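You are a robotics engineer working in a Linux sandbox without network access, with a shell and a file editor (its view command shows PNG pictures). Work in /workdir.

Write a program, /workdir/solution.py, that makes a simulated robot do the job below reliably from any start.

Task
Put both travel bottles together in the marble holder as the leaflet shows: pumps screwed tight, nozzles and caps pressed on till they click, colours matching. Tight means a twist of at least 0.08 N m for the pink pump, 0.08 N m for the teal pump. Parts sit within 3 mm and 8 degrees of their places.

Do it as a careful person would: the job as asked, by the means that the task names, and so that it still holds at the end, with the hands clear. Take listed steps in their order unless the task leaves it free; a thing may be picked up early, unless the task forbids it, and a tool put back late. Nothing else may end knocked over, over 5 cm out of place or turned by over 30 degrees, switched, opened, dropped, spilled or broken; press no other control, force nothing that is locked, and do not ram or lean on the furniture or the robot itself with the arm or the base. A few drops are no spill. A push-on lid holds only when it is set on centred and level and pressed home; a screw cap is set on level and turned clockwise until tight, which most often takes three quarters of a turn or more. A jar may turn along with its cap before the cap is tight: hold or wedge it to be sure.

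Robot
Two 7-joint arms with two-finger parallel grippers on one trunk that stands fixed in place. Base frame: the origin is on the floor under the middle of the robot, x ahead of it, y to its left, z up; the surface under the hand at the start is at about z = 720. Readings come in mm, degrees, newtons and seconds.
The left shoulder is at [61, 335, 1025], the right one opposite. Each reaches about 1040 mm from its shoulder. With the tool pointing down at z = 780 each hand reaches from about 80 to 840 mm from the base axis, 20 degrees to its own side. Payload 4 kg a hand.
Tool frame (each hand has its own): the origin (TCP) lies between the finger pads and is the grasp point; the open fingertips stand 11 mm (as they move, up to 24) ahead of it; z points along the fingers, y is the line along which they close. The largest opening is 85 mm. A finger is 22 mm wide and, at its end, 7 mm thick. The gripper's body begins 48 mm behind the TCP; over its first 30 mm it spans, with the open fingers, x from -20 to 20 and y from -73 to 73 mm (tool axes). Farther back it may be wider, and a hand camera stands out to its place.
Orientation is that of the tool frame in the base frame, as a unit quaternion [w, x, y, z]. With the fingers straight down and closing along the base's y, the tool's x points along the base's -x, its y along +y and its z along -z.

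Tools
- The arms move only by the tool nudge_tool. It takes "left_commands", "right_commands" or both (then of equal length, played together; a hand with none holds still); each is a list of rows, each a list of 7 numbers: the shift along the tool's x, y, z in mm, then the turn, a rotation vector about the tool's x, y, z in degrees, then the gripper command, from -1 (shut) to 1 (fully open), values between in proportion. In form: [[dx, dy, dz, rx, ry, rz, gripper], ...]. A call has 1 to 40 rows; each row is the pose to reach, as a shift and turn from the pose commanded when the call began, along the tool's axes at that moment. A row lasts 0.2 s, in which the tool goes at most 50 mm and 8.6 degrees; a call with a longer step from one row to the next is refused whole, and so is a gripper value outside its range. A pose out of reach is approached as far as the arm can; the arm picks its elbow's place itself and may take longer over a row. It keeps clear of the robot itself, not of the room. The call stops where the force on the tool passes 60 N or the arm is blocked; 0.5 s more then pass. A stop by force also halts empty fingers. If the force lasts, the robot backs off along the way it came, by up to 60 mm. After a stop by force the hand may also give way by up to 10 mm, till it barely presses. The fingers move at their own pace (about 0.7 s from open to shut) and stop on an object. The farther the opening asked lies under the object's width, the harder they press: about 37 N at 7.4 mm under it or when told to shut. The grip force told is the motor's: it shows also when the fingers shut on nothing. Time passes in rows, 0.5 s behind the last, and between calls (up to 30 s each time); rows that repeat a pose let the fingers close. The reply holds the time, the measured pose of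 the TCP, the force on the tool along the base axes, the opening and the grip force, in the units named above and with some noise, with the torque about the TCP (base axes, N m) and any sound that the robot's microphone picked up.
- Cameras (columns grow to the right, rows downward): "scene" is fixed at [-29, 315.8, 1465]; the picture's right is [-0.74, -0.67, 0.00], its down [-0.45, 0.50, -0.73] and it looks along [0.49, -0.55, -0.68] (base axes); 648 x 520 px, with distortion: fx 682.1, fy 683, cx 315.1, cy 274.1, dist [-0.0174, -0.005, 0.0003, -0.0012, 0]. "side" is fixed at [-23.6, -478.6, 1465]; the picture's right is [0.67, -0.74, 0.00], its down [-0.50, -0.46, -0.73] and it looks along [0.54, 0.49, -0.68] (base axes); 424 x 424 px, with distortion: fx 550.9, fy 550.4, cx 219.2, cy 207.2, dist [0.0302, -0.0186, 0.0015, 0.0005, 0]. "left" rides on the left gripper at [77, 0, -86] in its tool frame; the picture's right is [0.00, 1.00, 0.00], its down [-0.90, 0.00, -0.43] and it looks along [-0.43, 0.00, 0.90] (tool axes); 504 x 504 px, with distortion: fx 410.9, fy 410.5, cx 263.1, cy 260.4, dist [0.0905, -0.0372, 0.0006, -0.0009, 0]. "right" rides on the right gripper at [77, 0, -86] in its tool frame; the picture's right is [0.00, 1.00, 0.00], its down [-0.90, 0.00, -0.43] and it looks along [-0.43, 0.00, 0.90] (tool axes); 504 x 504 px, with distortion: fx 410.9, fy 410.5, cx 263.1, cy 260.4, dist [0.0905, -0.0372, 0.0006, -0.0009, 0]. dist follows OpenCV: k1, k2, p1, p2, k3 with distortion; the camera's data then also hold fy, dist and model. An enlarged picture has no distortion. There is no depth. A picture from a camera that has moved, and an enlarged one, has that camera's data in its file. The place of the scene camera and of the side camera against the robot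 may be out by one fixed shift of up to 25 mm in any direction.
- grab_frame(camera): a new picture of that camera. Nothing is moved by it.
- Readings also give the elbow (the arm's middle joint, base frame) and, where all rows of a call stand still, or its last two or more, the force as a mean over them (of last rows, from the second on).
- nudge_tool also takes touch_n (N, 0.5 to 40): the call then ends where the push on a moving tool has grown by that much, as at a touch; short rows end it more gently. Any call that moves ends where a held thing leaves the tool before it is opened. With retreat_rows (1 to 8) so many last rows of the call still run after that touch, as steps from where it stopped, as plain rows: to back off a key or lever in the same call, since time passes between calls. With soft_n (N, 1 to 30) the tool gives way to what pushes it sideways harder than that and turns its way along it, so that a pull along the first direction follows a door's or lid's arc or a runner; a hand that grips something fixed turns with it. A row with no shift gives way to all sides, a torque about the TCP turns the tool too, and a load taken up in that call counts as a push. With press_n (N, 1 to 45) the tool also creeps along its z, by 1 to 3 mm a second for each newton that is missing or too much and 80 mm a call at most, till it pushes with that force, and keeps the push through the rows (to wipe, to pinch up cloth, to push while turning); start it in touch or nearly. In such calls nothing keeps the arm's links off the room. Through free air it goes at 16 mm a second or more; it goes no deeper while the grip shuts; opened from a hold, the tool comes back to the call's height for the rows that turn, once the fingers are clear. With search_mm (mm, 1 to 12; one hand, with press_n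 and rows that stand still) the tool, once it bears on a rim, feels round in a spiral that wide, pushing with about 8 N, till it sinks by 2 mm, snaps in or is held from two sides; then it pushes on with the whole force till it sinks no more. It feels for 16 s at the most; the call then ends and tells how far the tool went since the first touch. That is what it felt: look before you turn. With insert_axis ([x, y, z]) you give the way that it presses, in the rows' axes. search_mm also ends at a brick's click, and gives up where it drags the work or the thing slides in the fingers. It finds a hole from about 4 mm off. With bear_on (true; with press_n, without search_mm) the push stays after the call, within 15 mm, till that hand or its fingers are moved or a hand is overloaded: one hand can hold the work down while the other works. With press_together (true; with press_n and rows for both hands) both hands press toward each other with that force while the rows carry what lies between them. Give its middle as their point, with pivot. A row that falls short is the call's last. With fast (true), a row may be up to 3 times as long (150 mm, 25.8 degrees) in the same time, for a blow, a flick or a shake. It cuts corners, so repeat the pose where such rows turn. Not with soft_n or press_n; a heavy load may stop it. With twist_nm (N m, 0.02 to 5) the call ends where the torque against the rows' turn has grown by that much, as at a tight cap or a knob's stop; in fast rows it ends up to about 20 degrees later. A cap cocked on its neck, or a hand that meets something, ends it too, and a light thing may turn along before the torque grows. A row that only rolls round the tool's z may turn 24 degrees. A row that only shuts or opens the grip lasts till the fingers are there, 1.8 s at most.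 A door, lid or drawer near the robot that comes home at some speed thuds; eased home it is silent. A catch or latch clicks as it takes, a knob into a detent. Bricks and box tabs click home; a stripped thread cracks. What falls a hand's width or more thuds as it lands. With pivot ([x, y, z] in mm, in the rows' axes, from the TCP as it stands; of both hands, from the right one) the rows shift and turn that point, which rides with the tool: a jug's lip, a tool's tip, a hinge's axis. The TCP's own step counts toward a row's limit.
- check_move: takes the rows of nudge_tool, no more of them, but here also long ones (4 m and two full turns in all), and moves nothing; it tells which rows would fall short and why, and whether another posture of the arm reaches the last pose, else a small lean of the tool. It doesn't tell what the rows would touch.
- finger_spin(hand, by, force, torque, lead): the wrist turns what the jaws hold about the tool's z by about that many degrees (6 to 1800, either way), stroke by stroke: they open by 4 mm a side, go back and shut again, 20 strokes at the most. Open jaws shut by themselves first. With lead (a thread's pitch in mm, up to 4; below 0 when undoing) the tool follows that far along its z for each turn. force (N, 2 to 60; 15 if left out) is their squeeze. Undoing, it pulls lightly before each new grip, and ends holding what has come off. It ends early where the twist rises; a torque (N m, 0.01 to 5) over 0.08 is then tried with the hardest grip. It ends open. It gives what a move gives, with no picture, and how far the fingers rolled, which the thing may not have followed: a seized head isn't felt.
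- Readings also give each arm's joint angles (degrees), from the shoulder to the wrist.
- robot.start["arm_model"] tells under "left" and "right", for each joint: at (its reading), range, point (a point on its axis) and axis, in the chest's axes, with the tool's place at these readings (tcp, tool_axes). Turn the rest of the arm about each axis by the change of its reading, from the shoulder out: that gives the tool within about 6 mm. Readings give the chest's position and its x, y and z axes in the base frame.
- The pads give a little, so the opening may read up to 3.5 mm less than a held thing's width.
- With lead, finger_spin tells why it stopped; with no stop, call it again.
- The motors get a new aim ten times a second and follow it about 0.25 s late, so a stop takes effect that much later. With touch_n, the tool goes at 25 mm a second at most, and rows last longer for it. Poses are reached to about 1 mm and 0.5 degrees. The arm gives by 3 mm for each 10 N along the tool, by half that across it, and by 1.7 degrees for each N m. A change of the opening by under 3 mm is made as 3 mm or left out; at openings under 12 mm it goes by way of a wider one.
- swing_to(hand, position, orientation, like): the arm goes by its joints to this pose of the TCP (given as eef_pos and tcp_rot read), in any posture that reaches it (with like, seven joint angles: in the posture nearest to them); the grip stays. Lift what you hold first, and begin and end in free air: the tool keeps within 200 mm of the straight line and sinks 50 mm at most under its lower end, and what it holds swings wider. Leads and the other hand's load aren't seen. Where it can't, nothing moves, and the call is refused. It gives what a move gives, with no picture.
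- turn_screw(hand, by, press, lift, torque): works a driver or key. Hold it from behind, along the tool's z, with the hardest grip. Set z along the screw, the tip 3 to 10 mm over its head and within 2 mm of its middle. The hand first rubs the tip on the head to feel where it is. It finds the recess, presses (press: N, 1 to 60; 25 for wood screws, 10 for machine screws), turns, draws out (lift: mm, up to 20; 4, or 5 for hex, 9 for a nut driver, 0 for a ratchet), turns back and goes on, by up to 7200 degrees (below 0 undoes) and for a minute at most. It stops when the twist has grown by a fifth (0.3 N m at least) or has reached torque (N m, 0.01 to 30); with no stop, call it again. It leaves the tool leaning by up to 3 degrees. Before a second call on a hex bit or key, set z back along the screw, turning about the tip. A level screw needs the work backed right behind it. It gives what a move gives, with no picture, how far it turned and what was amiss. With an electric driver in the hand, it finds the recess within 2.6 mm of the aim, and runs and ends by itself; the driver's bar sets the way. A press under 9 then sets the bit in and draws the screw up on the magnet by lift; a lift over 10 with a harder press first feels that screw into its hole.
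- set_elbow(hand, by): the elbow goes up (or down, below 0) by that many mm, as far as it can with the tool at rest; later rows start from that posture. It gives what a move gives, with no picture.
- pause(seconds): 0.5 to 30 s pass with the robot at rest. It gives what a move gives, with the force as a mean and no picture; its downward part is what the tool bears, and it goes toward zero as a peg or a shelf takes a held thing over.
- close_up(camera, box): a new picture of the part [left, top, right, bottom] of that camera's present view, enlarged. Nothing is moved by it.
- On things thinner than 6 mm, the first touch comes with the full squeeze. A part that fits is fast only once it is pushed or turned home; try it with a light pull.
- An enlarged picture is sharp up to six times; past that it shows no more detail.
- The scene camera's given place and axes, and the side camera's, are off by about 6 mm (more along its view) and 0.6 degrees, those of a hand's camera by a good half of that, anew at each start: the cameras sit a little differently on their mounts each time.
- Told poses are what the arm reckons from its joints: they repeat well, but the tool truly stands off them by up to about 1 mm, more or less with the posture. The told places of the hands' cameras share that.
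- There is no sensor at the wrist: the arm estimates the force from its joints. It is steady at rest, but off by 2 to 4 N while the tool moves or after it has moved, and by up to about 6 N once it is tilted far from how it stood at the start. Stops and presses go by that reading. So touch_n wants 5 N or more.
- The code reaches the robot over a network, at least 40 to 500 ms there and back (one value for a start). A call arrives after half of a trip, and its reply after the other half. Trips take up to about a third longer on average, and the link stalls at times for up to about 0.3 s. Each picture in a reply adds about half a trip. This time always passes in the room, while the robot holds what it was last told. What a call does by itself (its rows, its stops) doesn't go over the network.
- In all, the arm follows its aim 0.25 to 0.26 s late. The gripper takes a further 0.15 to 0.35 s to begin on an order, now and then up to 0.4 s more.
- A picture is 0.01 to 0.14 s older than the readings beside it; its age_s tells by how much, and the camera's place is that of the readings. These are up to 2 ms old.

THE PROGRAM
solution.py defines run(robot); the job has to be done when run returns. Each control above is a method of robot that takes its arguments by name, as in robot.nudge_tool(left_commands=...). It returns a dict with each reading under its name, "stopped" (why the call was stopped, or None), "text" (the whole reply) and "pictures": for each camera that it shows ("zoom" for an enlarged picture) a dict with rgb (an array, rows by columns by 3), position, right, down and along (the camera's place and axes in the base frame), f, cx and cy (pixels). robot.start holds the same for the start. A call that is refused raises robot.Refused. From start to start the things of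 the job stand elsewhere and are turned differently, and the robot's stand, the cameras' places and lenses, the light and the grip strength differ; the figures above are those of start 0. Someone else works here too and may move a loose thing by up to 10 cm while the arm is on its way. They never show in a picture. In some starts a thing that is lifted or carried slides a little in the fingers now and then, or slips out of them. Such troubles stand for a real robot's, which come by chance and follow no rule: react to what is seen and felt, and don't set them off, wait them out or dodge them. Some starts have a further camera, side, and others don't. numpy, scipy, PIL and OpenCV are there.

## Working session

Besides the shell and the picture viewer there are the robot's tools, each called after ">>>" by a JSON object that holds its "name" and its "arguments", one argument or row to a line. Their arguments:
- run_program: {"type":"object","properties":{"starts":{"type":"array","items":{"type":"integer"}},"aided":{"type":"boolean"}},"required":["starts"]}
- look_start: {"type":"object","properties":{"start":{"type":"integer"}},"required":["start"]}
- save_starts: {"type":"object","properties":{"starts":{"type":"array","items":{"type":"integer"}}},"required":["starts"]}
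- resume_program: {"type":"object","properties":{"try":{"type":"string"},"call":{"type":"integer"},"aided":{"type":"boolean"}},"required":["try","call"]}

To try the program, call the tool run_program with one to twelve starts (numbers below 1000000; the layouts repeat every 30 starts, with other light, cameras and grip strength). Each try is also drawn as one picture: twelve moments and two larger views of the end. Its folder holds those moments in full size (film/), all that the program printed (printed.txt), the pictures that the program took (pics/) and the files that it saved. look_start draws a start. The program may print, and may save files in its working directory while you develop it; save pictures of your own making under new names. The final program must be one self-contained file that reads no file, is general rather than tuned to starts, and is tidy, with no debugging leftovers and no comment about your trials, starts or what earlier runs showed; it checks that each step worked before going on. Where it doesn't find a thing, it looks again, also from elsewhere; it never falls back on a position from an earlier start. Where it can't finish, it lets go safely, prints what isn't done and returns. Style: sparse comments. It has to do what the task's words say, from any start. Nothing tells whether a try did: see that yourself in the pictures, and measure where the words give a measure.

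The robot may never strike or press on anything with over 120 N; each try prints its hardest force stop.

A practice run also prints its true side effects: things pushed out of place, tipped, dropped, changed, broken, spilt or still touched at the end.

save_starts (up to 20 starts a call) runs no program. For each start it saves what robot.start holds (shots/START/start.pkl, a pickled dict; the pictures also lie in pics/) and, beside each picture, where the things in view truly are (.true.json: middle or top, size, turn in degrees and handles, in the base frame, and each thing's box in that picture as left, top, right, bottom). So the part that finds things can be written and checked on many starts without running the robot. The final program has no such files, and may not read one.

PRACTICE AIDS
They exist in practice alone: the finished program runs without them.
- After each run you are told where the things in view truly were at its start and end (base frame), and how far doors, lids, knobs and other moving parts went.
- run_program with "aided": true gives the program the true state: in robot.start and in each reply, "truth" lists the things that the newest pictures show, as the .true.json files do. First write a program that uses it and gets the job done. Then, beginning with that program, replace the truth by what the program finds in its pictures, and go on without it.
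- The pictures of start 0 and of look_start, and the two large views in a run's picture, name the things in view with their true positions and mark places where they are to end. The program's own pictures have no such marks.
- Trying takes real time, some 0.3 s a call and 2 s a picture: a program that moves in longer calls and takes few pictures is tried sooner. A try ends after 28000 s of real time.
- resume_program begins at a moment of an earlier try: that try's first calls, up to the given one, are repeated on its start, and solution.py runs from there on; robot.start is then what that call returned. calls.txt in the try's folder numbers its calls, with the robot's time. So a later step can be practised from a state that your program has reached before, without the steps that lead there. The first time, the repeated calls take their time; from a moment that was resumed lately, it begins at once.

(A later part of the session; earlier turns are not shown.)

```bash
cd /workdir; cat src/c_arm.py
```

```text
# ---------------------------------------------------------------- arms

DOWN = np.diag([-1.0, 1.0, -1.0])
CAMERA = np.array([77.0, 0.0, -86.0])
OPEN = 85.0
SKYLINE = TABLE + 122


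class Pose(namedtuple("Pose", "p yaw tilt")):
    """A tool pose: fingers down, tilted about their closing line, turned about the vertical."""

    @property
    def R(self):
        return turned(self.yaw, self.tilt) @ DOWN

    def moved(self, shift):
        return self._replace(p=self.p + shift)

    def toward(self, goal, share):
        return Pose(*[a + (b - a) * share for a, b in zip(self, goal)])

    def at_height(self, z):
        return self.moved(UP * (z - self.p[2]))

    def sighting(self, point, angle):
        """Shifted level, so that the camera has the point at that angle from the fingers' direction."""
        ray = self.R @ turned(0, -angle)[:, 2]
        eye = self.p + self.R @ CAMERA
        return self.moved(point - eye - ray * (point - eye)[2] / ray[2])


class Grip(namedtuple("Grip", "offset pitch width skew", defaults=[0])):
    """Where a part is in the tool's frame, how it is tilted and turned against it, and its width there."""

    def carrying(self, part, R, p):
        return part.at(R @ DOWN @ turned(self.skew, self.pitch), p + R @ self.offset)

    def placing(self, point, yaw, tilt=0.0):
        pose = Pose(point, yaw, tilt - self.pitch)
        return pose.moved(-pose.R @ self.offset)


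def fingertip(opening):
    return 11 + 57 * (np.sqrt(1 - (opening / 114 - .105) ** 2) - .766)


def gripper_boxes(opening):
    """Lower and upper corners of the blocks that make up the y > 0 half of a hand."""
    tip, y = fingertip(opening), opening / 2
    return np.array([
        [[-11, y, tip - 22], [11, y + 7.5, tip]],
        [[-13.5, y, tip - 32], [13.5, y + 15, tip - 22]],
        [[-14, y, tip - 42], [14, y + 24, tip - 32]],
        [[-20, 0, -78], [20, y + 31, tip - 42]],
        [[-15, 0, -78], [15, y * .7 + 42, tip - 54]],
        [[-15, 0, -78], [15, y * .4 + 55, tip - 65]],
        [[-15, 0, -78], [15, y * .2 + 64, -58]],
        [[-40, 0, -150], [40, 70, -72]],
        [[30, 0, -130], [102, 25, -70]],
        [[-50, 0, -330], [95, 52, -140]]])


def underside(tilt, opening):
    """Height of the hand's lowest point, from the TCP."""
    up = Pose(0, 0, tilt).R[2]
    return (gripper_boxes(opening) * up).min(1).sum(1).min()


def clearance(pose, opening, points):
    q = (points - pose.p) @ pose.R
    q[:, 1] = abs(q[:, 1])
    q = q[(q[:, 1] < 100) & (abs(q[:, 0] - 25) < 105) & (q[:, 2] < 50)]
    gaps = [norm(np.maximum(np.maximum(lo - q, q - hi), 0)).min(initial=25) for lo, hi in gripper_boxes(opening)]
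    return min(gaps)


class Hand:
    def __init__(self, robot, side):
        self.robot, self.side, self.lens = robot, side, Lens()
        self.readings = dict(robot.start)
        model = robot.start["arm_model"][side]
        points, tcp = np.array(model["point"], float), np.array(model["tcp"], float)
        self.shoulder = np.array(robot.start["chest position"]) + points[1] @ np.array(robot.start["chest axes"])
        self.links = norm(np.diff([points[1], points[3], points[5], tcp], axis=0))
        self.roll_sign = np.sign(np.dot(model["axis"][6], tcp - points[5]))
        self.home = np.array([300, np.sign(self.shoulder[1]) * 480, TABLE + 360])
        self.opening, self.part, self.grip, self.heard = OPEN, None, None, ""
        self.mishaps, self.skyline = [], SKYLINE
        self.reckon()

    def read(self, name):
        return np.array(self.readings[f"{self.side}_{name}"], float)

    def measured(self):
        w, x, y, z = self.read("tcp_rot")
        return Rotation.from_quat([x, y, z, w]).as_matrix(), self.read("eef_pos")

    def reckon(self):
        """Takes the pose from the readings; the last joint tells how the wrist is wound."""
        R, p = self.aim = self.measured()
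        self.samples = 0
        forearm = p - self.links[2] * R[:, 2] - self.read("elbow")
        wound = bearing(forearm) + 180 - self.roll_sign * self.read("joint angles")[6]
        yaw = wound + wrap(bearing(R[:, 1]) - 90 - wound)
        self.pose = Pose(p, yaw, np.degrees(np.arctan2(R[2, 0], -R[2, 2])))

    def wind(self, pose):
        """The same pose, with the count of turns at which the wrist can hold it."""
        azimuth = bearing(pose.p - self.links[2] * pose.R[:, 2] - self.shoulder)
        return pose._replace(yaw=azimuth + (pose.yaw - azimuth) % 360)

    def elbow_for(self, wrist):
        upper, fore, _ = self.links
        d, out = norm(wrist - self.shoulder), unit(wrist - self.shoulder)
        along = (upper ** 2 - fore ** 2 + d ** 2) / (2 * d)
        return self.shoulder + along * out + unit(UP - out[2] * out) * np.sqrt(max(upper ** 2 - along ** 2, 0))

    def ease(self, *poses):
        """Roughly the degrees left to the nearest joint limit; below 0 is out of reach."""
        margins = [30.0]
        for pose in poses:
            x, y, z = pose.R.T
            wrist = pose.p - self.links[2] * z
            forearm = unit(wrist - self.elbow_for(wrist))
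            d, bend = norm(wrist - self.shoulder), np.degrees(np.arccos(forearm @ z))
            level = (pose.yaw - bearing(wrist - self.shoulder)) % 360
            swing = wrap(np.degrees(np.arctan2(-forearm @ y, -forearm @ x)) - level)
            apart = min(norm((p - self.home * [1, -1, 1])[:2]) for p in (pose.p, wrist))
            margins += [(self.links[:2].sum() - 8 - d) / 2, (d - 290) / 3, 110 - bend, bend - 18, 85 - abs(swing),
                        168 - abs(level + swing - 180), 168 - abs(level - 180), (apart - 220) / 2, wrist[0] - 130]
            if any(norm(pose.p - m.p) < 40 and abs(wrap(pose.yaw - m.yaw)) < 20 and abs(pose.tilt - m.tilt) < 6
                   for m in self.mishaps):
                margins.append(.5)
        return min(margins)

    def call(self, name, **arguments):
        try:
            reply = getattr(self.robot, name)(**arguments)
        except self.robot.Refused as refusal:
            raise Trouble(f"{name} was refused: {refusal}")
        self.readings.update(reply)
        self.heard += str(reply.get("heard") or "")
        return reply

    def send(self, steps, **options):
        rows = [[*map(float, step), float(self.opening / (OPEN / 2) - 1)] for step in steps]
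        return self.call("nudge_tool", **{f"{self.side}_commands": rows}, **options)

    def move(self, goal, pace=40, again=True, **options):
        """Goes in a straight line; tells whether a touch that was asked for ended it."""
        start = self.pose
        angle = np.hypot(goal.yaw - start.yaw, goal.tilt - start.tilt)
        if angle > 160:
            self.move(start.toward(goal, .5), pace)
            return self.move(goal, pace)
        R, p = self.aim
        count = int(np.clip(1.5 * max(norm(goal.p - p) / pace, angle / 8) + 1.5, 1, 38))
        t = np.arange(1, count + 1) / count
        path = [start._replace(p=p).toward(goal, s) for s in (t if options else np.r_[t * t * (3 - 2 * t), 1])]
        stop = self.send([[*(q.p - p) @ R, *rotvec(R.T @ q.R)] for q in path], **options).get("stopped")
        now_R, now_p = self.measured()
        if stop or norm(now_p - goal.p) > 3.5 or norm(rotvec(goal.R.T @ now_R)) > 3:
            self.reckon()
            if options and "as much as was asked" in str(stop):
                return True
            if "left the tool" in str(stop):
                raise Trouble(f"the {self.part} slipped out of the fingers")
            if again and not stop:
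                return self.move(goal, pace, False, **options)
            self.mishaps.append(goal)
            raise Trouble(f"the {self.side} hand did not get there: {stop or 'out of reach'}")
        # each move lands a little off the commanded pose, so that pose is tracked by a running mean
        self.samples = min(self.samples + 1, 5)
        self.aim = (goal.R @ spin(rotvec(goal.R.T @ now_R) / self.samples), goal.p + (now_p - goal.p) / self.samples)
        self.pose = goal
        return False

    def lower(self, goal, force=7):
        """Feels its way to the goal; gives the distance by which a touch kept it short."""
        self.move(goal, 5, touch_n=force)
        return self.read("eef_pos")[2] - goal.p[2]

    def reach(self, goal, what):
        if self.lower(self.wind(goal), 8) > 2.5:
            self.mishaps.append(goal)
            raise Trouble(f"the hand met something at the {what}")

    def press(self, force, before):
        """Changes the push; the arm gives outward under it, so its aim is drawn in to keep the push straight."""
        shift = unit((self.shoulder - self.pose.p) * [1, 1, 0]) @ self.pose.R * .085 * (force - before)
        self.send([[*shift * share, 0, 0, 0] for share in (.5, 1, 1, 1, 1)], press_n=force)
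        self.reckon()

    def set_opening(self, opening):
        if opening != self.opening:
            self.opening = float(np.clip(opening, 0, OPEN))
            self.send([[0] * 6] * 2)

    def cruise(self, tilt, part=None, grip=None):
        """The TCP's height at which the hand and its load pass over everything on the table."""
        part, grip = part or self.part, grip or self.grip
        if not part:
            return SKYLINE - underside(tilt, 30)
        load = grip.carrying(part, Pose(0, 0, tilt).R, 0).place(part.shape.skin)
        return self.skyline - min(underside(tilt, 30), load[:, 2].min())

    def rise(self):
        height = self.cruise(self.pose.tilt)
        if self.pose.p[2] < height - 3:
            self.move(self.pose.at_height(height), 25 if self.part else 40)

    def travel(self, goal):
        """Goes over everything, with the fingers straightened on the way where the wrist needs that."""
        self.rise()
        start, goal = self.pose, self.wind(goal)
        level = [start.toward(goal, s)._replace(tilt=0.0) for s in (0, .5, 1)]
        first, middle, last = [p.at_height(max(p.p[2], self.cruise(0))) for p in level]
        enough = min(self.ease(start, goal), 5) - 1

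        def merit(route):
            return min(enough, self.ease(*[a.toward(b, s) for a, b in zip([start] + route, route)
                                           for s in np.linspace(0, 1, 9)]))

        for pose in max(([goal], [middle, goal], [first, goal], [last, goal], [first, last, goal]), key=merit):
            self.move(pose, 30 if self.part else 45)
        self.lift_elbow()

    @property
    def twisted(self):
        _, lean, twist, _, _, bend, _ = self.read("joint angles")
        return lean < -25 or abs(twist) > 100 or bend < 0

    def lift_elbow(self):
        _, lean, twist = self.read("joint angles")[:3]
        if lean > 15 and abs(twist) > 45:
            self.call("set_elbow", hand=self.side, by=150)

    def park(self):
        """Goes aside and takes up the usual posture."""
        azimuth = bearing(self.home - self.shoulder)
        pose = Pose(self.home, azimuth + 180, 0.0)
        if self.read("joint angles")[5] < 0:
            self.move(self.pose.at_height(self.home[2]))
        elif norm(self.pose.p - self.home) > 10:
            self.travel(pose)
        if abs(self.read("joint angles")[2]) > 25 or self.twisted:
            self.call("swing_to", hand=self.side, position=self.home.tolist(), like=[-abs(azimuth), 0, 0, 100, 0, 80, 0],
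                      orientation=np.roll(Rotation.from_matrix(pose.R).as_quat(), 1).tolist())
            self.reckon()

    def look(self, point=None, size=0):
        """A picture; with a point, enlarged to show a field of that size around it."""
        if point is not None:
            R, p = self.measured()
            first = self.robot.start["pictures"][self.side]
            q = ((point - p) @ R - CAMERA) @ turned(0, -25.5)
            side = len(first["rgb"])
            half = np.clip(first["f"] * size / 2 / q[2], side / 10, side / 2)
            middle = np.clip(np.array([q[1], -q[0]]) / q[2] * first["f"] + [first["cx"], first["cy"]],
                             half, side - half)
            if half < .4 * side:
                box = [int(v) for v in (*(middle - half), *(middle - half + int(2 * half)))]
                return View(self.call("close_up", camera=self.side, box=box)["pictures"]["zoom"], self.lens)
        return View(self.call("grab_frame", camera=self.side)["pictures"][self.side], self.lens)
```

```bash
cd /workdir; sed -n 1,380p src/d_job.py
```

```text
# ---------------------------------------------------------------- the job

Grasp = namedtuple("Grasp", "score hand pose opening grip")
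TIGHT = .2
YAWS = range(0, 360, 15)
BITE = {"bottle": -10.0, "pump": 6.5, "nozzle": 4.5, "cap": 5.0, "rest": -14.0}
FIRST_CONTACT = {"bottle": TABLE + 57, "pump": TABLE + 135, "nozzle": TABLE + 104, "cap": TABLE + 117}
RESTS_AT = {"bottle": SEATED["bottle"], "pump": PUMP_LOOSE, "nozzle": TABLE + 103, "cap": TABLE + 98}
SLACK = {"bottle": 9, "pump": 6, "nozzle": 3, "cap": 3}


def width(part):
    return 2 * part.shape.radius


def grip_on(part, tilt, pitch):
    """A grip that keeps the fingertips' lower corner just off the table."""
    bite = 6.5 if part.lying and part.kind != "nozzle" else BITE[part.kind]
    x, (sin, cos) = 0.0, (np.sin(np.radians(tilt)), np.cos(np.radians(tilt)))
    if tilt:
        x = np.sign(tilt) * min(0, (part.p[2] - TABLE - 2.2 - bite * cos) / abs(sin) - 11)
    return Grip(np.array([x, 0, fingertip(width(part)) - bite]), pitch, width(part))


def usual_ways(part):
    """How a thing can be taken as it lies: the tool's yaw and tilt, and the grip."""
    if part.lying:
        ways = [(part.yaw, tilt, 90 - tilt) for tilt in (45, 35, 55, 20, 0, -20)]
        ways += [(part.yaw + 180, tilt, -90 - tilt) for tilt in (0, 20, 35, -20)]
    elif part.lean > 90:
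        ways = [(yaw, tilt, 180 - tilt) for yaw in YAWS for tilt in (0, 20, 45, 55)]
    else:
        step = {"bottle": 90, "rest": 180}.get(part.kind, 15)
        ways = [(part.yaw + turn, tilt, -tilt) for turn in range(0, 360, step) for tilt in (0, 20, 35)]
    return [(yaw, tilt, grip_on(part, tilt, pitch)) for yaw, tilt, pitch in ways]


def odd_ways(part):
    """Ways to fetch a thing out of a corner: off its middle, by its ends, or a pump by its tube."""
    plain, ways = [(yaw, grip) for yaw, tilt, grip in usual_ways(part) if not tilt], []
    if part.lying and part.kind in END_RINGS:
        plain += [(yaw - 90, grip._replace(skew=90, width=2 * part.shape.foot)) for yaw, grip in plain]
    for yaw, grip in plain:
        far = 22 if part.kind == "rest" or part.kind == "bottle" and part.lying else 7
        ways += [(yaw, 0, grip._replace(offset=grip.offset + [x, 0, 0])) for x in (0, -far, far)]
        if part.kind == "pump":
            offset = np.array([-np.sign(grip.pitch) * 46, 0, fingertip(4.4) - 6.5])
            ways.append((yaw, 0, Grip(offset, grip.pitch, 4.4)))
    return ways


class Job:
    def __init__(self, robot):
        self.hands = [Hand(robot, "left"), Hand(robot, "right")]
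        self.things, self.placed, self.done, self.footprint = {}, set(), set(), []
        self.clutter = self.fixed = self.current = None

    @property
    def holder(self):
        return self.things["marble", "holder"]

    def stack(self, colour):
        return [self.things[colour, kind] for kind in PARTS if (colour, kind) in self.placed]

    def use(self, hand):
        self.give_way(hand)
        if not hand.lens.calibrated:
            self.calibrate(hand)

    def give_way(self, hand):
        for other in self.hands:
            if other is not hand or other.twisted and not other.part:
                other.park()

    # ------------------------------------------------------------ looking

    def survey(self):
        views, pairs = [], []
        self.things = {key: t for key, t in self.things.items() if key in self.placed}
        for hand in self.hands:
            self.give_way(hand)
            ys = [30, 120, 210] if hand.side == "left" else [-90, -180, -270, -360]
            for x, tilt in ((680, 28), (530, 22), (380, 15)):
                row = []
                for y in ys:
                    pose = Pose(np.array([x, y, TABLE + 400]), 180, tilt)
                    hand.travel(pose.moved(-pose.R @ CAMERA))
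                    row.append(hand.look())
                    row[-1].learn_white()
                views += row
                pairs += zip(row, row[1:])
                ys.reverse()
        self.clutter = Clutter(pairs)
        self.update(views, 7)
        if not self.things:
            raise Trouble("nothing of the job is in sight")
        self.clutter.forget(self.things.values())
        self.fixed = self.clutter.surface()
        self.footprint += [t.p[:2] for t in self.things.values()]

    def update(self, views, tolerance):
        """Takes over the places of the things that these views show; gives their keys."""
        stacks = [t.p[:2] for t in map(self.things.get, self.placed)]
        found = find(views, tolerance, lambda p: self.clutter.in_front(p) and
                     all(norm(p[:2] - s) > 21 for s in stacks))
        found = {key: t for key, t in found.items() if key not in self.placed and not self.is_held(key)}
        for key, thing in found.items():
            if key[1] == "holder" and key in self.things:
                self.shift_holder(thing, 0, 0)
            else:
                self.things[key] = thing
        return set(found)

    def is_held(self, key):
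        return any(h.part is not None and (h.part.colour, h.part.kind) == key for h in self.hands)

    def shift_holder(self, first, turn, shift):
        """Sets the holder, with all that is in it, to a turn and shift from a pose."""
        change, origin = turned(first.yaw + turn - self.holder.yaw), self.holder.p
        for thing in [self.holder] + self.stack("pink") + self.stack("teal"):
            thing.R, thing.p = change @ thing.R, first.p + shift + change @ (thing.p - origin)

    def viewpoint(self, hand, point, yaw, angle, height=0):
        """The easiest pose from which the hand sees a point, tilted outward if it lies far."""
        points = self.obstacles(point, ())
        poses = [Pose(UP * (hand.cruise(tilt) + height), yaw, tilt).sighting(point, angle) for tilt in (0, 20, 35)]
        return next((p for p in poses if hand.ease(p) > 3 and clearance(p, OPEN, points) > 10), None)

    def look_round(self, hand, point, count, stations=((16, 110),), tolerance=4):
        """Looks at a place from several sides and takes over what is there."""
        azimuth, views = bearing(point - hand.shoulder), []
        turns = np.linspace(60, 300, count)
        for i, turn in enumerate(turns if hand.pose.yaw < azimuth + 180 else turns[::-1]):
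            pose = self.viewpoint(hand, point, azimuth + turn, *stations[i % len(stations)])
            if pose:
                hand.travel(pose)
                views.append(hand.look())
        return views, self.update(views, tolerance)

    def calibrate(self, hand):
        """Finds the camera's true mounting from views of the parts with the wrist turned all round."""
        parts = [t for t in self.things.values() if t.kind in PARTS]
        middle = hand.shoulder + unit(np.mean([t.p for t in parts], 0) - hand.shoulder) * 560
        hand.set_opening(OPEN)
        for part in sorted(parts, key=lambda t: norm(t.p - middle) + 60 * (t.kind != "bottle"))[:3]:
            views, found = self.look_round(hand, part.p, 6, ((10, 10), (28, 100), (28, 10), (10, 100)), 9)
            things = [self.things[key] for key in found if key[1] != "rest"]
            things = sorted((t for t in things if sum(v.shows(t.p, 30) for v in views) > 3),
                            key=lambda t: norm(t.p - part.p))[:4]
            if things:
                settle(views, things, hand.lens, (10, 5, 2.5, 1.2, .7))
                if max(np.median([agreement([v], t) for v in views]) for t in things) > .7:
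                    hand.lens.calibrated = True
                    return
            hand.lens.error = np.zeros(6)
        raise Trouble(f"the {hand.side} camera could not be calibrated")

    def search(self, key, near=None):
        """Finds a thing that isn't where it was: first near that place, then all over the table."""
        if near is not None:
            hand = min(self.hands, key=lambda h: (not h.lens.calibrated) * 150 + norm(near - h.shoulder))
            self.use(hand)
            hand.set_opening(OPEN)
            if key in self.look_round(hand, near, 4)[1]:
                return
        known = dict(self.things)
        self.survey()
        found = key in self.things
        self.things = {**known, **self.things}
        if not found:
            raise Trouble(f"the {' '.join(key)} is not in sight")

    def recheck(self, hand, part, close):
        """Refines a loose thing's place from where the hand is; tells whether it still lies as it was known to."""
        view = hand.look(part.p, (75 if close else 170) + 60 * (part.kind not in END_RINGS))
        trial = part.at(part.R, part.p)
        settle([view], [trial], gates=(8, 4, 2, 1, .7))
        if agreement([view], trial) < .55:
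            hand.rise()
            self.search((part.colour, part.kind), part.p)
            return False
        part.R, part.p = trial.R, trial.p
        if close:
            return True
        for key, thing in self.things.items():
            if thing is not part and key not in self.placed and thing.kind != "holder" and view.shows(thing.p, 0):
                trial = thing.at(thing.R, thing.p)
                settle([view], [trial])
                if agreement([view], trial, within=1.2) > .4:
                    thing.R, thing.p = trial.R, trial.p
        if part.kind in END_RINGS and view.reversed(part):
            part.R = part.R @ turned(0, 180)
            return False
        return True

    def check_holder(self, views, colour):
        """Refines the holder's place and that of one bottle in it; tells whether they are still there."""
        first, stack = self.holder.at(self.holder.R, self.holder.p), self.stack(colour)
        things = [self.holder] + self.stack("pink") + self.stack("teal")
        before, results = poses_of(things), []
        for turn, gates in (0, (3, 1.5, .8)), (0, (14, 7, 3, 1.5, .8)), (-8, (5, 3, 1.5, .8)):
            shift = (first.R - turned(turn) @ first.R) @ POCKET[colour]
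            fit(views, things, [10, 10, 10], lambda x: self.shift_holder(first, turn + x[2], shift + [*x[:2], 0]), gates)
            start = poses_of(stack)

            def change(x):
                for thing, R, p in start:
                    thing.R, thing.p = turned(x[2]) @ R, p + [x[0], x[1], 0]

            if stack:
                fit(views, stack, [2, 2, 3], change, (2.5, 1.2, .7))
            seen = {t: agreement(views, t, [u for u in things[1:] if u is not t])
                    for t in things if t.kind in ("holder", "bottle")}
            if seen[stack[0] if stack else self.holder] > .5:
                results.append((sum(seen.values()), poses_of(things)))
            restore(before)
        restore(max(results, key=lambda r: r[0])[1] if results else before)
        return bool(results)

    def check_grip(self, hand, view):
        """Measures how the part sits in the fingers; most likely it can only have slid down."""
        (R, p), first = hand.measured(), hand.grip
        held = first.carrying(hand.part, R, p)
        axes = R.T @ turned(hand.pose.yaw)

        def change(x):
            hand.grip = first._replace(offset=first.offset + axes @ x[:3], pitch=first.pitch + x[3])
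            now = hand.grip.carrying(held, R, p)
            held.R, held.p = now.R, now.p

        for spreads, gates in (([.01, .5, 3, .01], (3, 1.5, .7)), ([.01, .5, 8, .01], (12, 6, 3, 1.5, .7)),
                               ([5, .5, 8, 12], (16, 8, 4, 2, 1, .6))):
            fit([view], [held], spreads, change, gates)
            if agreement([view], held, within=.6) > .47:
                return
        hand.grip = first
        raise Trouble(f"the {held} is not in the fingers as it should be")

    def check_tube(self, hand, view):
        """Corrects the grip on a pump by where the end of its tube is seen."""
        R, p = hand.measured()
        pump, ahead = hand.grip.carrying(hand.part, R, p), turned(hand.pose.yaw)[:, 0]
        longer = view.tube_end(pump)
        if longer is not None:
            rays = [(q - view.pose()[1]) for q in (pump.p, pump.place(-UP * pump.shape.foot))]
            to_collar, to_end = [ray / (ray @ ahead) for ray in rays]
            far = longer / (to_end[2] - .7 * to_collar[2])
            hand.grip = hand.grip._replace(offset=hand.grip.offset + .7 * far * to_collar @ R,
                                           pitch=hand.grip.pitch - np.degrees(.3 * far / pump.shape.foot))

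    def check_from_side(self, hand, view, stack):
        """A slanting view only tells whether the bottle is there, and its place across the view."""
        start, across = poses_of(stack), hand.pose.R[:, 1]

        def change(x):
            restore((thing, R, p + across * x[0] + UP * x[1]) for thing, R, p in start)

        shift = fit([view], stack, [2, 2], change, (4, 2, 1))
        seen = agreement([view], stack[0], stack[1:], 1.2) > .45 and norm(shift) < 4
        change([shift[0] * seen, 0])
        return seen

    def side_views(self, hand, part):
        hand.set_opening(OPEN)
        top, points = np.r_[part.p[:2], TABLE + 75], self.obstacles(part.p, ())
        options = []
        for yaw in YAWS:
            pose = Pose(UP * hand.cruise(0), yaw, 0.0).sighting(top, 40)
            poses = [pose.moved(pose.R[:, 1] * side) for side in (-25, 25)]
            options.append((min(hand.ease(*poses), 3 * min(clearance(p, OPEN, points) for p in poses) - 30)
                            - abs(wrap(yaw - self.holder.yaw + 90, 180)) / 6
                            - abs(hand.wind(pose).yaw - hand.pose.yaw) / 25, yaw, poses))
        views = []
        for pose in max(options)[2]:
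            hand.travel(pose)
            views.append(hand.look(top - UP * 5, 130))
        return views

    def inspect(self, hand, part):
        """Measures the newest part in the holder; gives how far it is off its axis, or None if it isn't seen."""
        views, stack, results = self.side_views(hand, part), self.stack(part.colour), []
        for z in sorted({RESTS_AT[part.kind], SEATED[part.kind]}, key=lambda z: abs(z - part.p[2])):
            part.R, part.p = turned(part.yaw), self.seat(part, z)
            if not self.check_holder(views, part.colour):
                continue
            R, p = part.R, part.p

            def change(x):
                part.R, part.p = spin([x[3], x[4], 0]) @ R, p + x[:3]

            if part is not stack[0]:
                fit(views, stack, [1.5, 1.5, 3, 3, 3], change, (3, 1.5, .7))
            seen = np.mean([agreement([v], part, stack[:-1], .6) for v in views])
            results.append((seen, z, norm((part.p - self.seat(part, z))[:2]), part.R, part.p))
            if seen > .75:
                break
        if results and max(results)[0] > .5:
            _, _, off, part.R, part.p = max(results)
            return off

    def confirm(self, hand, part):
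        """Inspects a part, from another side if need be; looks for it elsewhere if it isn't there."""
        key = part.colour, part.kind
        for _ in range(2):
            off = self.inspect(hand, part)
            if off is not None:
                return off
            hand.mishaps.append(hand.pose)
            self.find_holder(hand, part.colour)
        self.placed.discard(key)
        try:
            self.search(key, np.r_[part.p[:2], TABLE])
        except Trouble:
            self.placed.add(key)
            raise
        raise Trouble(f"the {part} was not in its place")

    def find_holder(self, hand, colour):
        views, found = self.look_round(hand, self.holder.p, 4)
        if not self.check_holder(views, colour) and ("marble", "holder") not in found:
            raise Trouble("the holder is not in sight")

    # ------------------------------------------------------------ planning

    def obstacles(self, near, ignore):
        points = np.vstack([self.fixed] + [t.place(t.shape.skin) for key, t in self.things.items()
                                           if t not in ignore and not self.is_held(key)])
        return points[norm((points - near)[:, :2]) < 330]

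    def seat(self, part, z):
        below = self.things[part.colour, "bottle"].p if part.kind != "bottle" else self.holder.place(POCKET[part.colour])
        return np.r_[below[:2], z]

    def grasps(self, part, hand, ways=usual_ways, ignore=()):
        points, found = self.obstacles(part.p, (part, *ignore)), []
        for yaw, tilt, grip in ways(part):
            pose = grip.placing(part.p, yaw, tilt + grip.pitch)
            ease = hand.ease(pose, pose.at_height(hand.cruise(tilt, part, grip)))
            for spare in (14, 8) if ease > 0 else ():
                room = clearance(pose, grip.width + spare, points)
                if room > 1:
                    cost = abs(tilt - 45) / 2 if part.lean > 45 else abs(tilt) * 1.5
                    cost += (14 - spare) + abs(hand.wind(pose).yaw - hand.pose.yaw) / 40
                    cost += 20 * (not hand.lens.calibrated) + 10 * (ways is odd_ways)
                    found.append(Grasp(ease + 4 * min(room, 10) - cost, hand, pose, grip.width + spare, grip))
        return found

    def seat_poses(self, hand, part, grip):
        """The ways in which a part held like this can be set in its place, as (score, yaw, hover)."""
        if abs(grip.pitch) > 62:
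            return []
        point = self.seat(part, RESTS_AT[part.kind])
        points, found = self.obstacles(point, (part, *self.stack(part.colour))), []
        target, angle = self.holder.p if part.kind == "bottle" else self.seat(part, TABLE + 62), 11
        if part.kind == "pump":
            x, _, z = grip.carrying(part, np.eye(3), 0).place(-UP * part.shape.foot) - CAMERA
            angle = np.degrees(np.arctan2(-x, z))
        for yaw in self.holder.yaw + np.arange(0, 360, 90 if part.kind == "bottle" else 15):
            pose = grip.placing(point, yaw)
            hover = pose.at_height(hand.cruise(pose.tilt, part, grip) + 8).sighting(target, angle)
            ease = hand.ease(pose, hover, pose.at_height(hover.p[2]))
            if ease > 0:
                room = min(clearance(p, width(part) + 14, points) for p in (pose, hover))
                if room > 4:
                    turn = abs(hand.wind(pose).yaw - hand.pose.yaw)
                    found.append((ease + 2 * min(room, 15) - turn / 30, yaw, hover))
        return sorted(found, key=lambda s: -s[0])

    def can_work(self, hand, part):
        point = self.seat(part, TABLE + 150)
        return hand.ease(Pose(point, bearing(point - hand.shoulder) + 180, 0.0)) > 8

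    def direct_grasp(self, part, hands=None):
        """The best grasp from which the part can go straight to its place, or be turned toward upright."""
        if part.toppled:
            options = [g for hand in hands or self.hands for g in self.grasps(part, hand) if g.pose.tilt >= 45]
            return max(options, key=lambda g: g.score, default=None)
        options = []
        for hand in hands or self.hands:
            seats = {}
```

```bash
cd /workdir; sed -n 380,740p src/d_job.py
```

```text
            seats = {}
            for grasp in self.grasps(part, hand) if self.can_work(hand, part) else ():
                if part.lying and grasp.grip.pitch < 0:
                    continue
                if grasp.grip.pitch not in seats:
                    seats[grasp.grip.pitch] = self.seat_poses(hand, part, grasp.grip)
                if seats[grasp.grip.pitch]:
                    idle = 10 * (norm(hand.pose.p - hand.home) < 10)
                    options.append(grasp._replace(score=grasp.score + seats[grasp.grip.pitch][0][0] - idle))
        return max(options, key=lambda g: g.score, default=None)

    def loose_grasp(self, part, hands=None, ignore=()):
        options = [g for hand in hands or self.hands for ways in (usual_ways, odd_ways)
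                   for g in self.grasps(part, hand, ways, ignore)]
        return max(options, key=lambda g: g.score, default=None)

    def free_place(self, hand, part, grip, tilt, onward=True):
        """A pose for putting a part down in the open, from where it can go on to its place."""
        points = self.obstacles(self.holder.p, (part,))
        hull = cv2.convexHull(np.float32(self.footprint))
        grid = np.mgrid[200:850:15, -400:400:15].reshape(2, -1).T.astype(float)
        inside = np.array([cv2.pointPolygonTest(hull, tuple(q), True) for q in grid])
        everything = np.vstack([self.fixed] + [t.place(t.shape.skin) for t in self.things.values() if t is not part])
        around = cKDTree(everything[:, :2])
        room = around.query(grid)[0]
        merit = np.minimum(room, 65) + np.minimum(inside, 40) - norm(grid - (hand.pose.p + self.holder.p)[:2] / 2) / 8
        merit[(inside < -5) | (room < 30)] = -np.inf
        z = TABLE + (part.shape.radius if abs(tilt) == 90 else part.shape.foot)
        best, tried = None, []
        for i in np.argsort(-merit):
            if merit[i] == -np.inf or len(tried) > 40 or best and len(tried) > 5:
                break
            if any(norm(grid[i] - q) < 35 for q in tried):
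                continue
            tried.append(grid[i])
            points = self.obstacles(np.r_[grid[i], z], (part,))
            onward_score = {}
            for yaw in range(0, 360, 30):
                there = part.at(turned(yaw + grip.skew, tilt), [*grid[i], z])
                pose = grip.placing(there.p, yaw, tilt)
                pose = pose.at_height(max(pose.p[2], TABLE + 1.5 - underside(pose.tilt, grip.width)))
                ease = hand.ease(pose, pose.at_height(hand.cruise(pose.tilt)))
                if (ease < 3 or clearance(pose, grip.width + 14, points) < 6
                        or around.query(there.place(part.shape.skin)[::5, :2])[0].min() < 10):
                    continue
                way = yaw if there.lying else yaw % 90 * (part.kind == "bottle")
                if way not in onward_score:
                    grasp = self.direct_grasp(there) if onward else None
                    onward_score[way] = grasp.score if grasp else -200 * onward
                score = ease / 2 + merit[i] + onward_score[way] - abs(hand.wind(pose).yaw - hand.pose.yaw) / 30
                if onward_score[way] > -200 and (not best or score > best[0]):
                    best = score, pose
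        if not best and onward:
            return self.free_place(hand, part, grip, tilt, False)
        if not best:
            raise Trouble(f"there is no free place for the {part}")
        return best[1]

    # ------------------------------------------------------------ handling

    def pick(self, part, grasp, choose):
        """Goes for a loose thing, looking again on the way; tells whether it could be taken as planned."""
        hand = grasp.hand
        above = grasp.pose.at_height(hand.cruise(grasp.pose.tilt))
        hand.travel(max((above.sighting(part.p, 20), above), key=lambda p: min(hand.ease(p), 5)))
        grasp = self.recheck(hand, part, False) and choose(part, [hand])
        if not grasp:
            return False
        hand.travel(grasp.pose.at_height(hand.cruise(grasp.pose.tilt)))
        hand.set_opening(grasp.opening)
        hand.reach(grasp.pose.moved(UP * 35), part)
        if not self.recheck(hand, part, True):
            return False
        yaw = grasp.pose.yaw
        if part.lying or part.kind in ("bottle", "rest"):
            yaw += wrap(part.yaw - yaw, 90)
        pose = hand.wind(grasp.grip.placing(part.p, yaw, grasp.pose.tilt + grasp.grip.pitch))
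        hand.move(pose.moved(UP * 33))
        hand.reach(pose, part)
        hand.set_opening(grasp.grip.width - 4.5)
        if abs(hand.read("grip_width") - grasp.grip.width + .5) > 2.2:
            raise Trouble(f"the fingers missed the {part}")
        R, p = hand.measured()
        hand.part, hand.grip = part, grasp.grip._replace(offset=(part.p - p) @ R * [1, 0, 1])
        part.hidden_below = -np.inf
        return True

    def release(self, hand):
        part = hand.part
        there = hand.grip.carrying(part, *hand.measured())
        part.R, part.p = there.R, there.p
        opening, hand.part, hand.grip = hand.grip.width + 10, None, None
        hand.set_opening(opening)
        hand.move(hand.pose.moved(UP * 25), 12)
        hand.rise()

    def put_down(self, hand, onward=True):
        part, grip = hand.part, hand.grip
        tilt = np.sign(grip.pitch) * 90 * np.ceil((abs(grip.pitch) - 47) / 90)
        if part.kind == "pump":
            tilt = np.copysign(90, grip.pitch)
        pose = self.free_place(hand, part, grip, tilt, onward)
        hand.travel(pose.at_height(hand.cruise(pose.tilt)))
        pose = hand.wind(pose)
        hand.move(pose.moved(UP * 35), 25)
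        hand.lower(pose.moved(-UP * 1), 6)
        self.release(hand)
        part.R = turned(pose.yaw + grip.skew, tilt)
        part.p[2] = TABLE + (part.shape.radius if part.lying else part.shape.foot)

    def make_room(self, part):
        """Moves aside what keeps the fingers from a part."""
        others = [t for key, t in self.things.items() if t is not part and key not in self.placed
                  and t.kind != "holder" and norm(t.p - part.p) < 130]
        blockers = [t for t in others if self.loose_grasp(part, ignore=[t])] or others
        for thing in sorted(blockers, key=lambda t: norm(t.p - part.p)):
            grasp = self.loose_grasp(thing)
            if not grasp:
                continue
            self.use(grasp.hand)
            if not self.pick(thing, grasp, self.loose_grasp):
                return
            if thing.kind == "rest":
                return self.slide_rest(grasp.hand, part)
            return self.put_down(grasp.hand)
        raise Trouble(f"there is no way to take the {part}")

    def slide_rest(self, hand, part):
        rest = hand.part
        skin_ = rest.place(rest.shape.skin)[:, :2]
        others = cKDTree(self.obstacles(rest.p, (rest,))[:, :2])
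        blocked = cKDTree(part.place(part.shape.solids[0])[:, :2])
        shifts = [turned(yaw)[:, 0] * far for yaw in YAWS for far in (22, 32)]

        def merit(shift):
            scrape = min(others.query(skin_ + shift[:2] * s)[0].min() for s in (.5, 1))
            return min(blocked.query(skin_ + shift[:2])[0].min(), 30) + 5 * min(scrape, 5) - norm(shift) / 4

        shift = max(shifts, key=merit)
        hand.move(hand.pose.moved(UP * 2), 5)
        hand.move(hand.pose.moved(shift), 5)
        hand.lower(hand.pose.moved(-UP * 3), 6)
        self.release(hand)
        rest.R, rest.p[2] = turned(rest.yaw), TABLE + rest.shape.foot

    def fetch(self, key):
        """Takes a part so that it can go to its place, by way of a free spot if it must."""
        for _ in range(10):
            if key not in self.things:
                self.search(key)
            part = self.things[key]
            direct = self.direct_grasp(part)
            grasp = direct or self.loose_grasp(part)
            if not grasp:
                self.make_room(part)
            elif not grasp.hand.lens.calibrated:
                self.use(grasp.hand)
            else:
                self.use(grasp.hand)
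                if not self.pick(part, grasp, self.direct_grasp if direct else self.loose_grasp):
                    continue
                if direct and not part.toppled:
                    return grasp.hand
                self.put_down(grasp.hand)
        raise Trouble(f"the {' '.join(key)} could not be brought within reach")

    def set_on(self, hand):
        """Lines the held part up with its place and lowers it till it rests there."""
        part, looked = hand.part, False
        stack = self.stack(part.colour)
        for nudge in 0, 0, 1, -1:
            ways = self.seat_poses(hand, part, hand.grip)
            if not ways:
                raise Trouble(f"the {part} can't be set on as it is held")
            _, yaw, hover = ways[0]
            hand.travel(hover)
            view = hand.look()
            self.check_grip(hand, view)
            if stack and hover.tilt < -15:
                seen = self.check_from_side(hand, view, stack) or looked
            else:
                seen = self.check_holder([view], part.colour)
            if not seen:
                self.find_holder(hand, part.colour)
                looked = True
                continue
            if part.kind == "pump":
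                self.check_tube(hand, view)
            if part.kind == "bottle":
                yaw += wrap(self.holder.yaw - yaw, 90)
            shift = turned(yaw)[:, 0] * nudge * (3.5 if part.kind == "pump" else 1.2)
            above, pose = [hand.wind(hand.grip.placing(self.seat(part, z) + shift, yaw))
                           for z in (FIRST_CONTACT[part.kind] + 7, RESTS_AT[part.kind])]
            hand.move(pose.at_height(max(above.p[2] + 5, hand.cruise(pose.tilt))), 20)
            hand.move(above, 20)
            if hand.lower(pose.moved(-UP * 2.5), 7) < 2.5 + SLACK[part.kind]:
                return
            hand.rise()
        raise Trouble(f"the {part} would not go into its place")

    def push_home(self, hand):
        """Presses harder and harder till a click is heard."""
        hand.heard, before = "", 4
        for force in (22, 33, 45):
            hand.press(force, before)
            before = force
            if hand.heard:
                break
        hand.press(4, before)
        return "snap" in hand.heard or "click" in hand.heard

    def above(self, hand, part, point, opening):
        """The handiest pose with the fingers straight down at a point over a bottle."""
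        points = self.obstacles(part.p, self.stack(part.colour))
        return hand.wind(max((Pose(point, yaw, 0.0) for yaw in YAWS), key=lambda p: hand.ease(p) +
                             clearance(p, opening, points) - abs(hand.wind(p).yaw - hand.pose.yaw) / 30))

    def hold_on_top(self, hand, part, middle, bite):
        """Puts the open fingers round the part on a bottle."""
        point = middle + UP * (fingertip(width(part)) - bite)
        pose = self.above(hand, part, point, width(part) + 14)
        hand.travel(pose.at_height(hand.cruise(0)))
        hand.set_opening(width(part) + 14)
        hand.reach(pose, part)

    def screw(self, hand, pump):
        """Runs the pump down its thread and tightens it; tells whether it resisted enough."""
        self.hold_on_top(hand, pump, self.seat(pump, min(pump.p[2], PUMP_LOOSE)), 3.5)
        lowest = SEATED["pump"] + fingertip(width(pump)) - 5.5
        far = bool(pump.p[2] > PUMP_LOOSE - 1.5)
        for by, torque in [(720, .15)] * far + [(360, .08)] * 3:
            reply = hand.call("finger_spin", hand=hand.side, by=by, force=15, torque=torque, lead=3)
            hand.reckon()
            hand.opening = width(pump) + 12
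            if reply.get("stopped") or hand.pose.p[2] < lowest:
                break
        tight = any(self.tighten(hand, pump) for _ in range(5))
        hand.rise()
        pump.p[2] = SEATED["pump"]
        return tight

    def tighten(self, hand, pump):
        """One hard twist with the holder pressed to the table; the torque is read as it drops on letting go."""
        pose = self.above(hand, pump, self.seat(pump, SEATED["pump"] + fingertip(width(pump)) - 2.5), width(pump) + 12)
        hand.move(pose.moved(UP * 12))
        hand.reach(pose, pump)
        hand.set_opening(0)
        turns = [0, 0, 0, *range(3, 31, 3), 30, 30]
        hand.send([[0, 0, 0, 0, 0, turn] for turn in turns], press_n=13, twist_nm=.7)
        torque = hand.read("moment")[2]
        hand.set_opening(width(pump) + 12)
        hand.reckon()
        return abs(torque - hand.read("moment")[2]) > TIGHT

    def press_from_above(self, hand, part):
        pose = self.above(hand, part, part.p + UP * (part.shape.foot + fingertip(0)), 0)
        hand.travel(pose.at_height(hand.cruise(0) + 15))
        hand.set_opening(0)
        hand.lower(pose.moved(-UP * 3), 6)
        clicked = self.push_home(hand)
        hand.rise()
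        return clicked

    def mount(self, key):
        self.current, kind, fast = key, key[1], False
        tops = [t.place(t.shape.skin)[:, 2].max() for t in self.things.values()]
        for hand in self.hands:
            hand.skyline = np.clip(max(tops) + 15, TABLE + 95, SKYLINE)
        if key not in self.placed:
            hand = self.fetch(key)
            self.set_on(hand)
            if kind in ("nozzle", "cap") and abs(hand.pose.tilt) < 8:
                hand.set_opening(0)
                fast = self.push_home(hand)
            self.placed.add(key)
            self.release(hand)
        part = self.things[key]
        part.hidden_below = TABLE + 25
        hand = min(self.hands, key=lambda h: (not self.can_work(h, part), norm(h.pose.p - h.home) < 10))
        self.use(hand)
        for _ in range(4):
            off = self.confirm(hand, part)
            high = part.p[2] - SEATED[kind]
            if part.lean > 9 or off > 3.5 or part.p[2] > RESTS_AT[kind] + SLACK[kind]:
                self.take_off(hand, part)
                raise Trouble(f"the {part} sat askew")
            if kind == "bottle" or fast and high < 1.5:
                part.R, part.p = turned(part.yaw), part.p if kind == "bottle" else self.seat(part, SEATED[kind])
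                self.done.add(key)
                return
            fast = self.screw(hand, part) if kind == "pump" else self.press_from_above(hand, part) or high < 1
        raise Trouble(f"the {part} would not go home")

    def take_off(self, hand, part):
        self.hold_on_top(hand, part, part.p, BITE[part.kind])
        hand.set_opening(width(part) - 4.5)
        if hand.read("grip_width") > width(part) - 3:
            self.placed.discard((part.colour, part.kind))
            R, p = hand.measured()
            hand.part, hand.grip = part, Grip((part.p - p) @ R * [1, 0, 1], 0.0, width(part))
            hand.rise()

    def recover(self):
        """Leaves the hands empty and above everything."""
        for hand in self.hands:
            if hand.part and hand.read("grip_width") > hand.grip.width - 3:
                try:
                    self.put_down(hand, False)
                except Trouble:
                    pass
            part, grip, hand.part, hand.grip = hand.part, hand.grip, None, None
            if hand.pose.p[2] < hand.cruise(hand.pose.tilt) - 3:
                hand.set_opening(max(hand.opening, float(hand.read("grip_width")) + 8))
            hand.rise()
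            if not part:
                continue
            key, spot = (part.colour, part.kind), grip.carrying(part, *hand.measured()).p
            if key == self.current and norm(spot - self.seat(part, spot[2])) < 8:
                part.R, part.p = turned(self.holder.yaw), self.seat(part, RESTS_AT[part.kind])
                self.placed.add(key)
            else:
                self.search(key, np.r_[spot[:2], TABLE])

    def attempt(self, step, *arguments, tries=7):
        for _ in range(tries):
            try:
                step(*arguments)
                return True
            except Trouble as trouble:
                print(f"Retrying: {trouble}")
                try:
                    self.recover()
                except Trouble as trouble:
                    print(f"Retrying: {trouble}")
        return False

    def begin(self):
        for hand in self.hands:
            hand.lift_elbow()
        self.survey()
        if ("marble", "holder") not in self.things:
            raise Trouble("the holder is not in sight")

    def run(self):
        steps = [(colour, kind) for kind in PARTS for colour in COLOURS]
        if self.attempt(self.begin, tries=3):
            given_up = set()
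            for key in steps:
                if key[0] not in given_up and not self.attempt(self.mount, key):
                    given_up.add(key[0])
        for hand in self.hands:
            self.attempt(hand.park, tries=2)
        left = [" ".join(key) for key in steps if key not in self.done]
        print("Not done: " + ", ".join(left) if left else "Both bottles are put together.")


def run(robot):
    Job(robot).run()
```

```bash
cd /workdir; cat dev/debug.py; cat dev/scen1.py; cat dev/sum.py; cat dev/lg.sh; python dev/sum.py '021*'
```

```text
# ======== dev only
import pickle, functools, time, sys
_log=open('log.txt','w'); _rec=open('rec.pkl','wb'); _depth=[0]; _n=[0]; _truth={}
def L(*a):
    print(' '*_depth[0]+' '.join(str(x) for x in a),file=_log,flush=True)
def F(x):
    if isinstance(x,Thing): return f'<{x} {np.round(x.p,1).tolist()} y{x.yaw:.0f} l{x.lean:.1f}>'
    if isinstance(x,Hand): return x.side
    if isinstance(x,Pose): return f'P({np.round(x.p,1).tolist()},{x.yaw:.0f},{x.tilt:.0f})'
    if isinstance(x,Grip): return f'Grip({np.round(x.offset,1).tolist()},{x.pitch:.1f})'
    if isinstance(x,Grasp): return f'G({x.score:.0f},{x.hand.side},{F(x.pose)},{x.opening:.0f})'
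    if isinstance(x,View): return 'V'
    if isinstance(x,np.ndarray): return str(np.round(x,1).tolist())
    if isinstance(x,(float,np.floating)): return f'{x:.2f}'
    if isinstance(x,(list,tuple,set)): return '['+','.join(F(y) for y in x)+']'
    if callable(x): return ''
    return str(x)
def _wrap(cls,name,after=None):
    f=getattr(cls,name)
    @functools.wraps(f)
    def g(self,*a,**k):
        L(f'{name}',*[F(x) for x in a]); _depth[0]+=1
        try:
            r=f(self,*a,**k)
            ex=after(self,*a) if after else ''
            if r is not None or ex: L('->',F(r) if r is not None else '',ex)
            return r
        except Trouble as t:
            if not getattr(t,'seen',0): L('!!',t); t.seen=1
            raise
        finally: _depth[0]-=1
    setattr(cls,name,g)
for _name,_after in dict(survey=lambda s:' '.join(F(t) for t in s.things.values()),search=None,pick=lambda s,p,g,c:F(g.hand.grip),put_down=None,make_room=None,slide_rest=None,set_on=None,push_home=None,screw=None,confirm=None,tighten=None,press_from_above=None,mount=None,take_off=None,recover=None,find_holder=None,update=None,
    calibrate=lambda s,h:F(h.lens.error[:3])+str(np.round(h.lens.error[3:],2)),recheck=lambda s,h,p,z:F(p),check_holder=lambda s,v,c:F(s.holder)+F(s.stack(c)[:1]),
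    check_grip=lambda s,h,v:F(h.grip),check_tube=lambda s,h,v:F(h.grip),check_from_side=lambda s,h,v,k:F(k[0]),inspect=lambda s,h,p:F(p)).items():
    if hasattr(Job,_name): _wrap(Job,_name,_after)
_agree=agreement
def agreement(views,thing,*a,**k):
    r=_agree(views,thing,*a,**k); _pend.append(f'{thing.colour[0]}{thing.kind[:3]}:{r:.2f}'.replace('0.','.')); return r
_pend=[]
_L=L
def L(*a):
    if _pend: a=a+('| agree',*_pend); _pend.clear()
    _L(*a)
class _Robot:
    def __init__(s,r): s.r=r; s.start=r.start; s.Refused=r.Refused; s.dump('start',{},r.start)
    def dump(s,name,k,r):
        pickle.dump((name,k,{a:b for a,b in r.items() if a!='text'}),_rec); _rec.flush()
    def __getattr__(s,name):
        def f(**k):
            r=getattr(s.r,name)(**k); _n[0]+=1; s.dump(name,k,r)
            h=k.get('hand') or k.get('camera') or ('left' if 'left_commands' in k else 'right')
            ex={a:str(b)[:110] for a,b in r.items() if b is not None and not a.startswith(('left_','right_','chest','text','truth','pictures','right joints','left joints','stopped in')) and a!='t'}
            o={a:b for a,b in k.items() if 'commands' not in a and a not in('hand','camera')}
            if name in('grab_frame','close_up'): _L(f'. #{_n[0]} pic')
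            else: _L(f'. #{_n[0]}',name if name!='nudge_tool' else '',h[0],o or '',r.get('t'),r.get(h+'_eef_pos'),'F',r.get(h+'_force'),'Mz',r.get(h+'_moment')[2],'w',r.get(h+'_grip_width'),'J',[round(x) for x in r.get(h+'_joint angles')],ex or '')
            return r
        return f
def run(robot):
    t=time.time(); job=Job(_Robot(robot)); job.run(); L('end',f'{time.time()-t:.0f}s')

def run(robot):
    job=Job(_Robot(robot)); job.begin()
    for h in job.hands: job.use(h)
    def turn(key,n):
        part=job.things[key]; part.R=turned(0,180)
        while n:
            d=job.direct_grasp(part); g=d or job.loose_grasp(part)
            job.use(g.hand); ch=job.direct_grasp if d else job.loose_grasp
            job.pick(part,g,lambda hs:ch(part,hs)); job.put_down(g.hand); n-=bool(d)
        hand=g.hand; hand.set_opening(OPEN)
        az=bearing(part.p-hand.shoulder)
        for t in (60,120,180,240,300):
            pose=job.viewpoint(hand,part.p,az+t,30 if t%120 else 16)
            if pose:
                hand.travel(pose); hand.look(part.p,70); L('SHOT',_n[0],F(part),F(pose))
    for key,n in ((('pink','cap'),1),(('teal','cap'),2),(('pink','nozzle'),1),(('teal','nozzle'),2)):
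        job.attempt(turn,key,n,tries=1)
    for h in job.hands: h.park()
    L('end')
import sys,re,glob
for pat in sys.argv[1:]:
  for d in sorted(glob.glob(f'/workdir/runs/{pat}')):
    out=[]; lines=open(d+'/log.txt').read().split('\n'); cur=''
    for j,l in enumerate(lines):
        s=l.strip()
        if s.startswith('mount'): m=re.search(r'\[(\w)\w+, ?(\w{3})',s); out.append(f' | {m[1]}{m[2]}:')
        elif s.startswith('pick'): out.append('P')
        elif s.startswith('put_down'): out.append('d')
        elif s.startswith('make_room'): out.append('R')
        elif s.startswith('search'): out.append('?')
        elif s.startswith('survey') and out: out.append('SURVEY')
        elif s.startswith('find_holder'): out.append('h')
        elif s.startswith('check_grip'):
            a=re.findall(r':(\d?\.\d+)',lines[j+1]); out.append('g'+''.join(a))
        elif s.startswith('inspect'): out.append('i')
        elif s.startswith('take_off'): out.append('OFF')
        elif s.startswith('press_from_above'): out.append('A')
        elif s.startswith('!!'): out.append(f'[{s[3:60]}]')
        elif 'finger_spin' in s: out.append('s'+re.search(r"rolled': '(\d+)",s)[1]+('!' if "'stopped'" in s else '')+' ')
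        elif 'twist_nm' in s:
            a=float(re.search(r'Mz (\S+)',s)[1]); b=float(re.search(r'Mz (\S+)',lines[j+1])[1]); out.append(f't{abs(a-b):.2f}'+('!' if "'stopped'" in s else ''))
        elif 'press_n' in s and 'heard' in s: out.append(' '+re.search(r"heard': '(\w+)",s)[1]+re.search(r"press_n': (\d+)",s)[1])
        elif 'heard' in s: out.append('<'+re.search(r"heard': '(\w+)",s)[1]+'>')
    print(d.split('/')[-1],''.join(out),lines[-2][:20])
#!/bin/bash
# lg.sh run [from-call] [lines]  : log without plain moves
f=/workdir/runs/$1/log.txt
if [ -n "$2" ]; then awk -v n="#$2" 'found||$2==n{found=1;print}' $f | grep -v " pic$" | head -${3:-60} | sed 's/, /,/g; s/stopped in row/row/; s/the force on the tool changed by as much as was asked/TOUCH/' | cut -c1-${4:-200}
else grep -v "^ *\. " $f | sed 's/, /,/g' | cut -c1-170; fi
021_start0  | pbot:Pg.82i | tbot:Pg.73i | ppum:Pg.73is720 s160! t0.38i | tpum:Pg.72is720 s154! t0.28i | pnoz:Pg.81 snap33i | tnoz:Pg.94 snap22i | pcap:Pg.81 snap22i | tcap:Pg.52g.50g.50g.50[the teal cap would not go into its place]d | tcap:Pg.64g.58g.55g.60[the teal cap would not go into its place]d | tcap:Pg.49g.50g.49g.49 snap22i end 1400s
021_start15  | pbot:Pg.61i | tbot:Pg.49i | ppum:PdPg.65is720 s166! t0.44i | tpum:RPPdPg.67is360 s360 s148! t0.47i | pnoz:Pg.84iAiA snap33i | tnoz:Pg.90 snap33i | pcap:Pg.71 snap22i | tcap:Pg.53g.50 snap33i end 1388s
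021_start20  | pbot:Pg.65i | tbot:Pg.48i | ppum:PdPg.63is720 s165! t0.31i | tpum:PdPg.60ihis720 s151! t0.24i | pnoz:Pg.84iA snap45i | tnoz:Pg.90 snap22i | pcap:Pg.62 snap22i | tcap:Pg.81 snap22i end 1383s
021_start3  | pbot:Pg.64i | tbot:Pg.68i | ppum:P?Pg.73is720 s157! t0.44i | tpum:PdPg.57is720 s151! t0.26i | pnoz:Pg.73 snap33i | tnoz:Pg.84 snap22i | pcap:Pg.66 snap22i | tcap:Pg.73 snap22i end 1205s
021_start4  | pbot:Pg.74i | tbot:Pg.77i | ppum:RPPg.73g.71is720 s154! t0.44i | tpum:P?Pg.46.46.54is720 s143! t0.30i | pnoz:Pg.63 snap22i | tnoz:Pg.56 snap33i | pcap:Pg.61 snap33i | tcap:Pg.66 snap22i end 1307s
021_start7  | pbot:Pg.74i | tbot:Pg.73i | ppum:Pg.65is720 s155! t0.47i | tpum:PdPg.72is720 s165! t0.28i | pnoz:Pg.78 snap33i | tnoz:PdP?Pg.61 snap33i | pcap:Pg.65 snap22i | tcap:Pg.54 snap22i end 1300s
```

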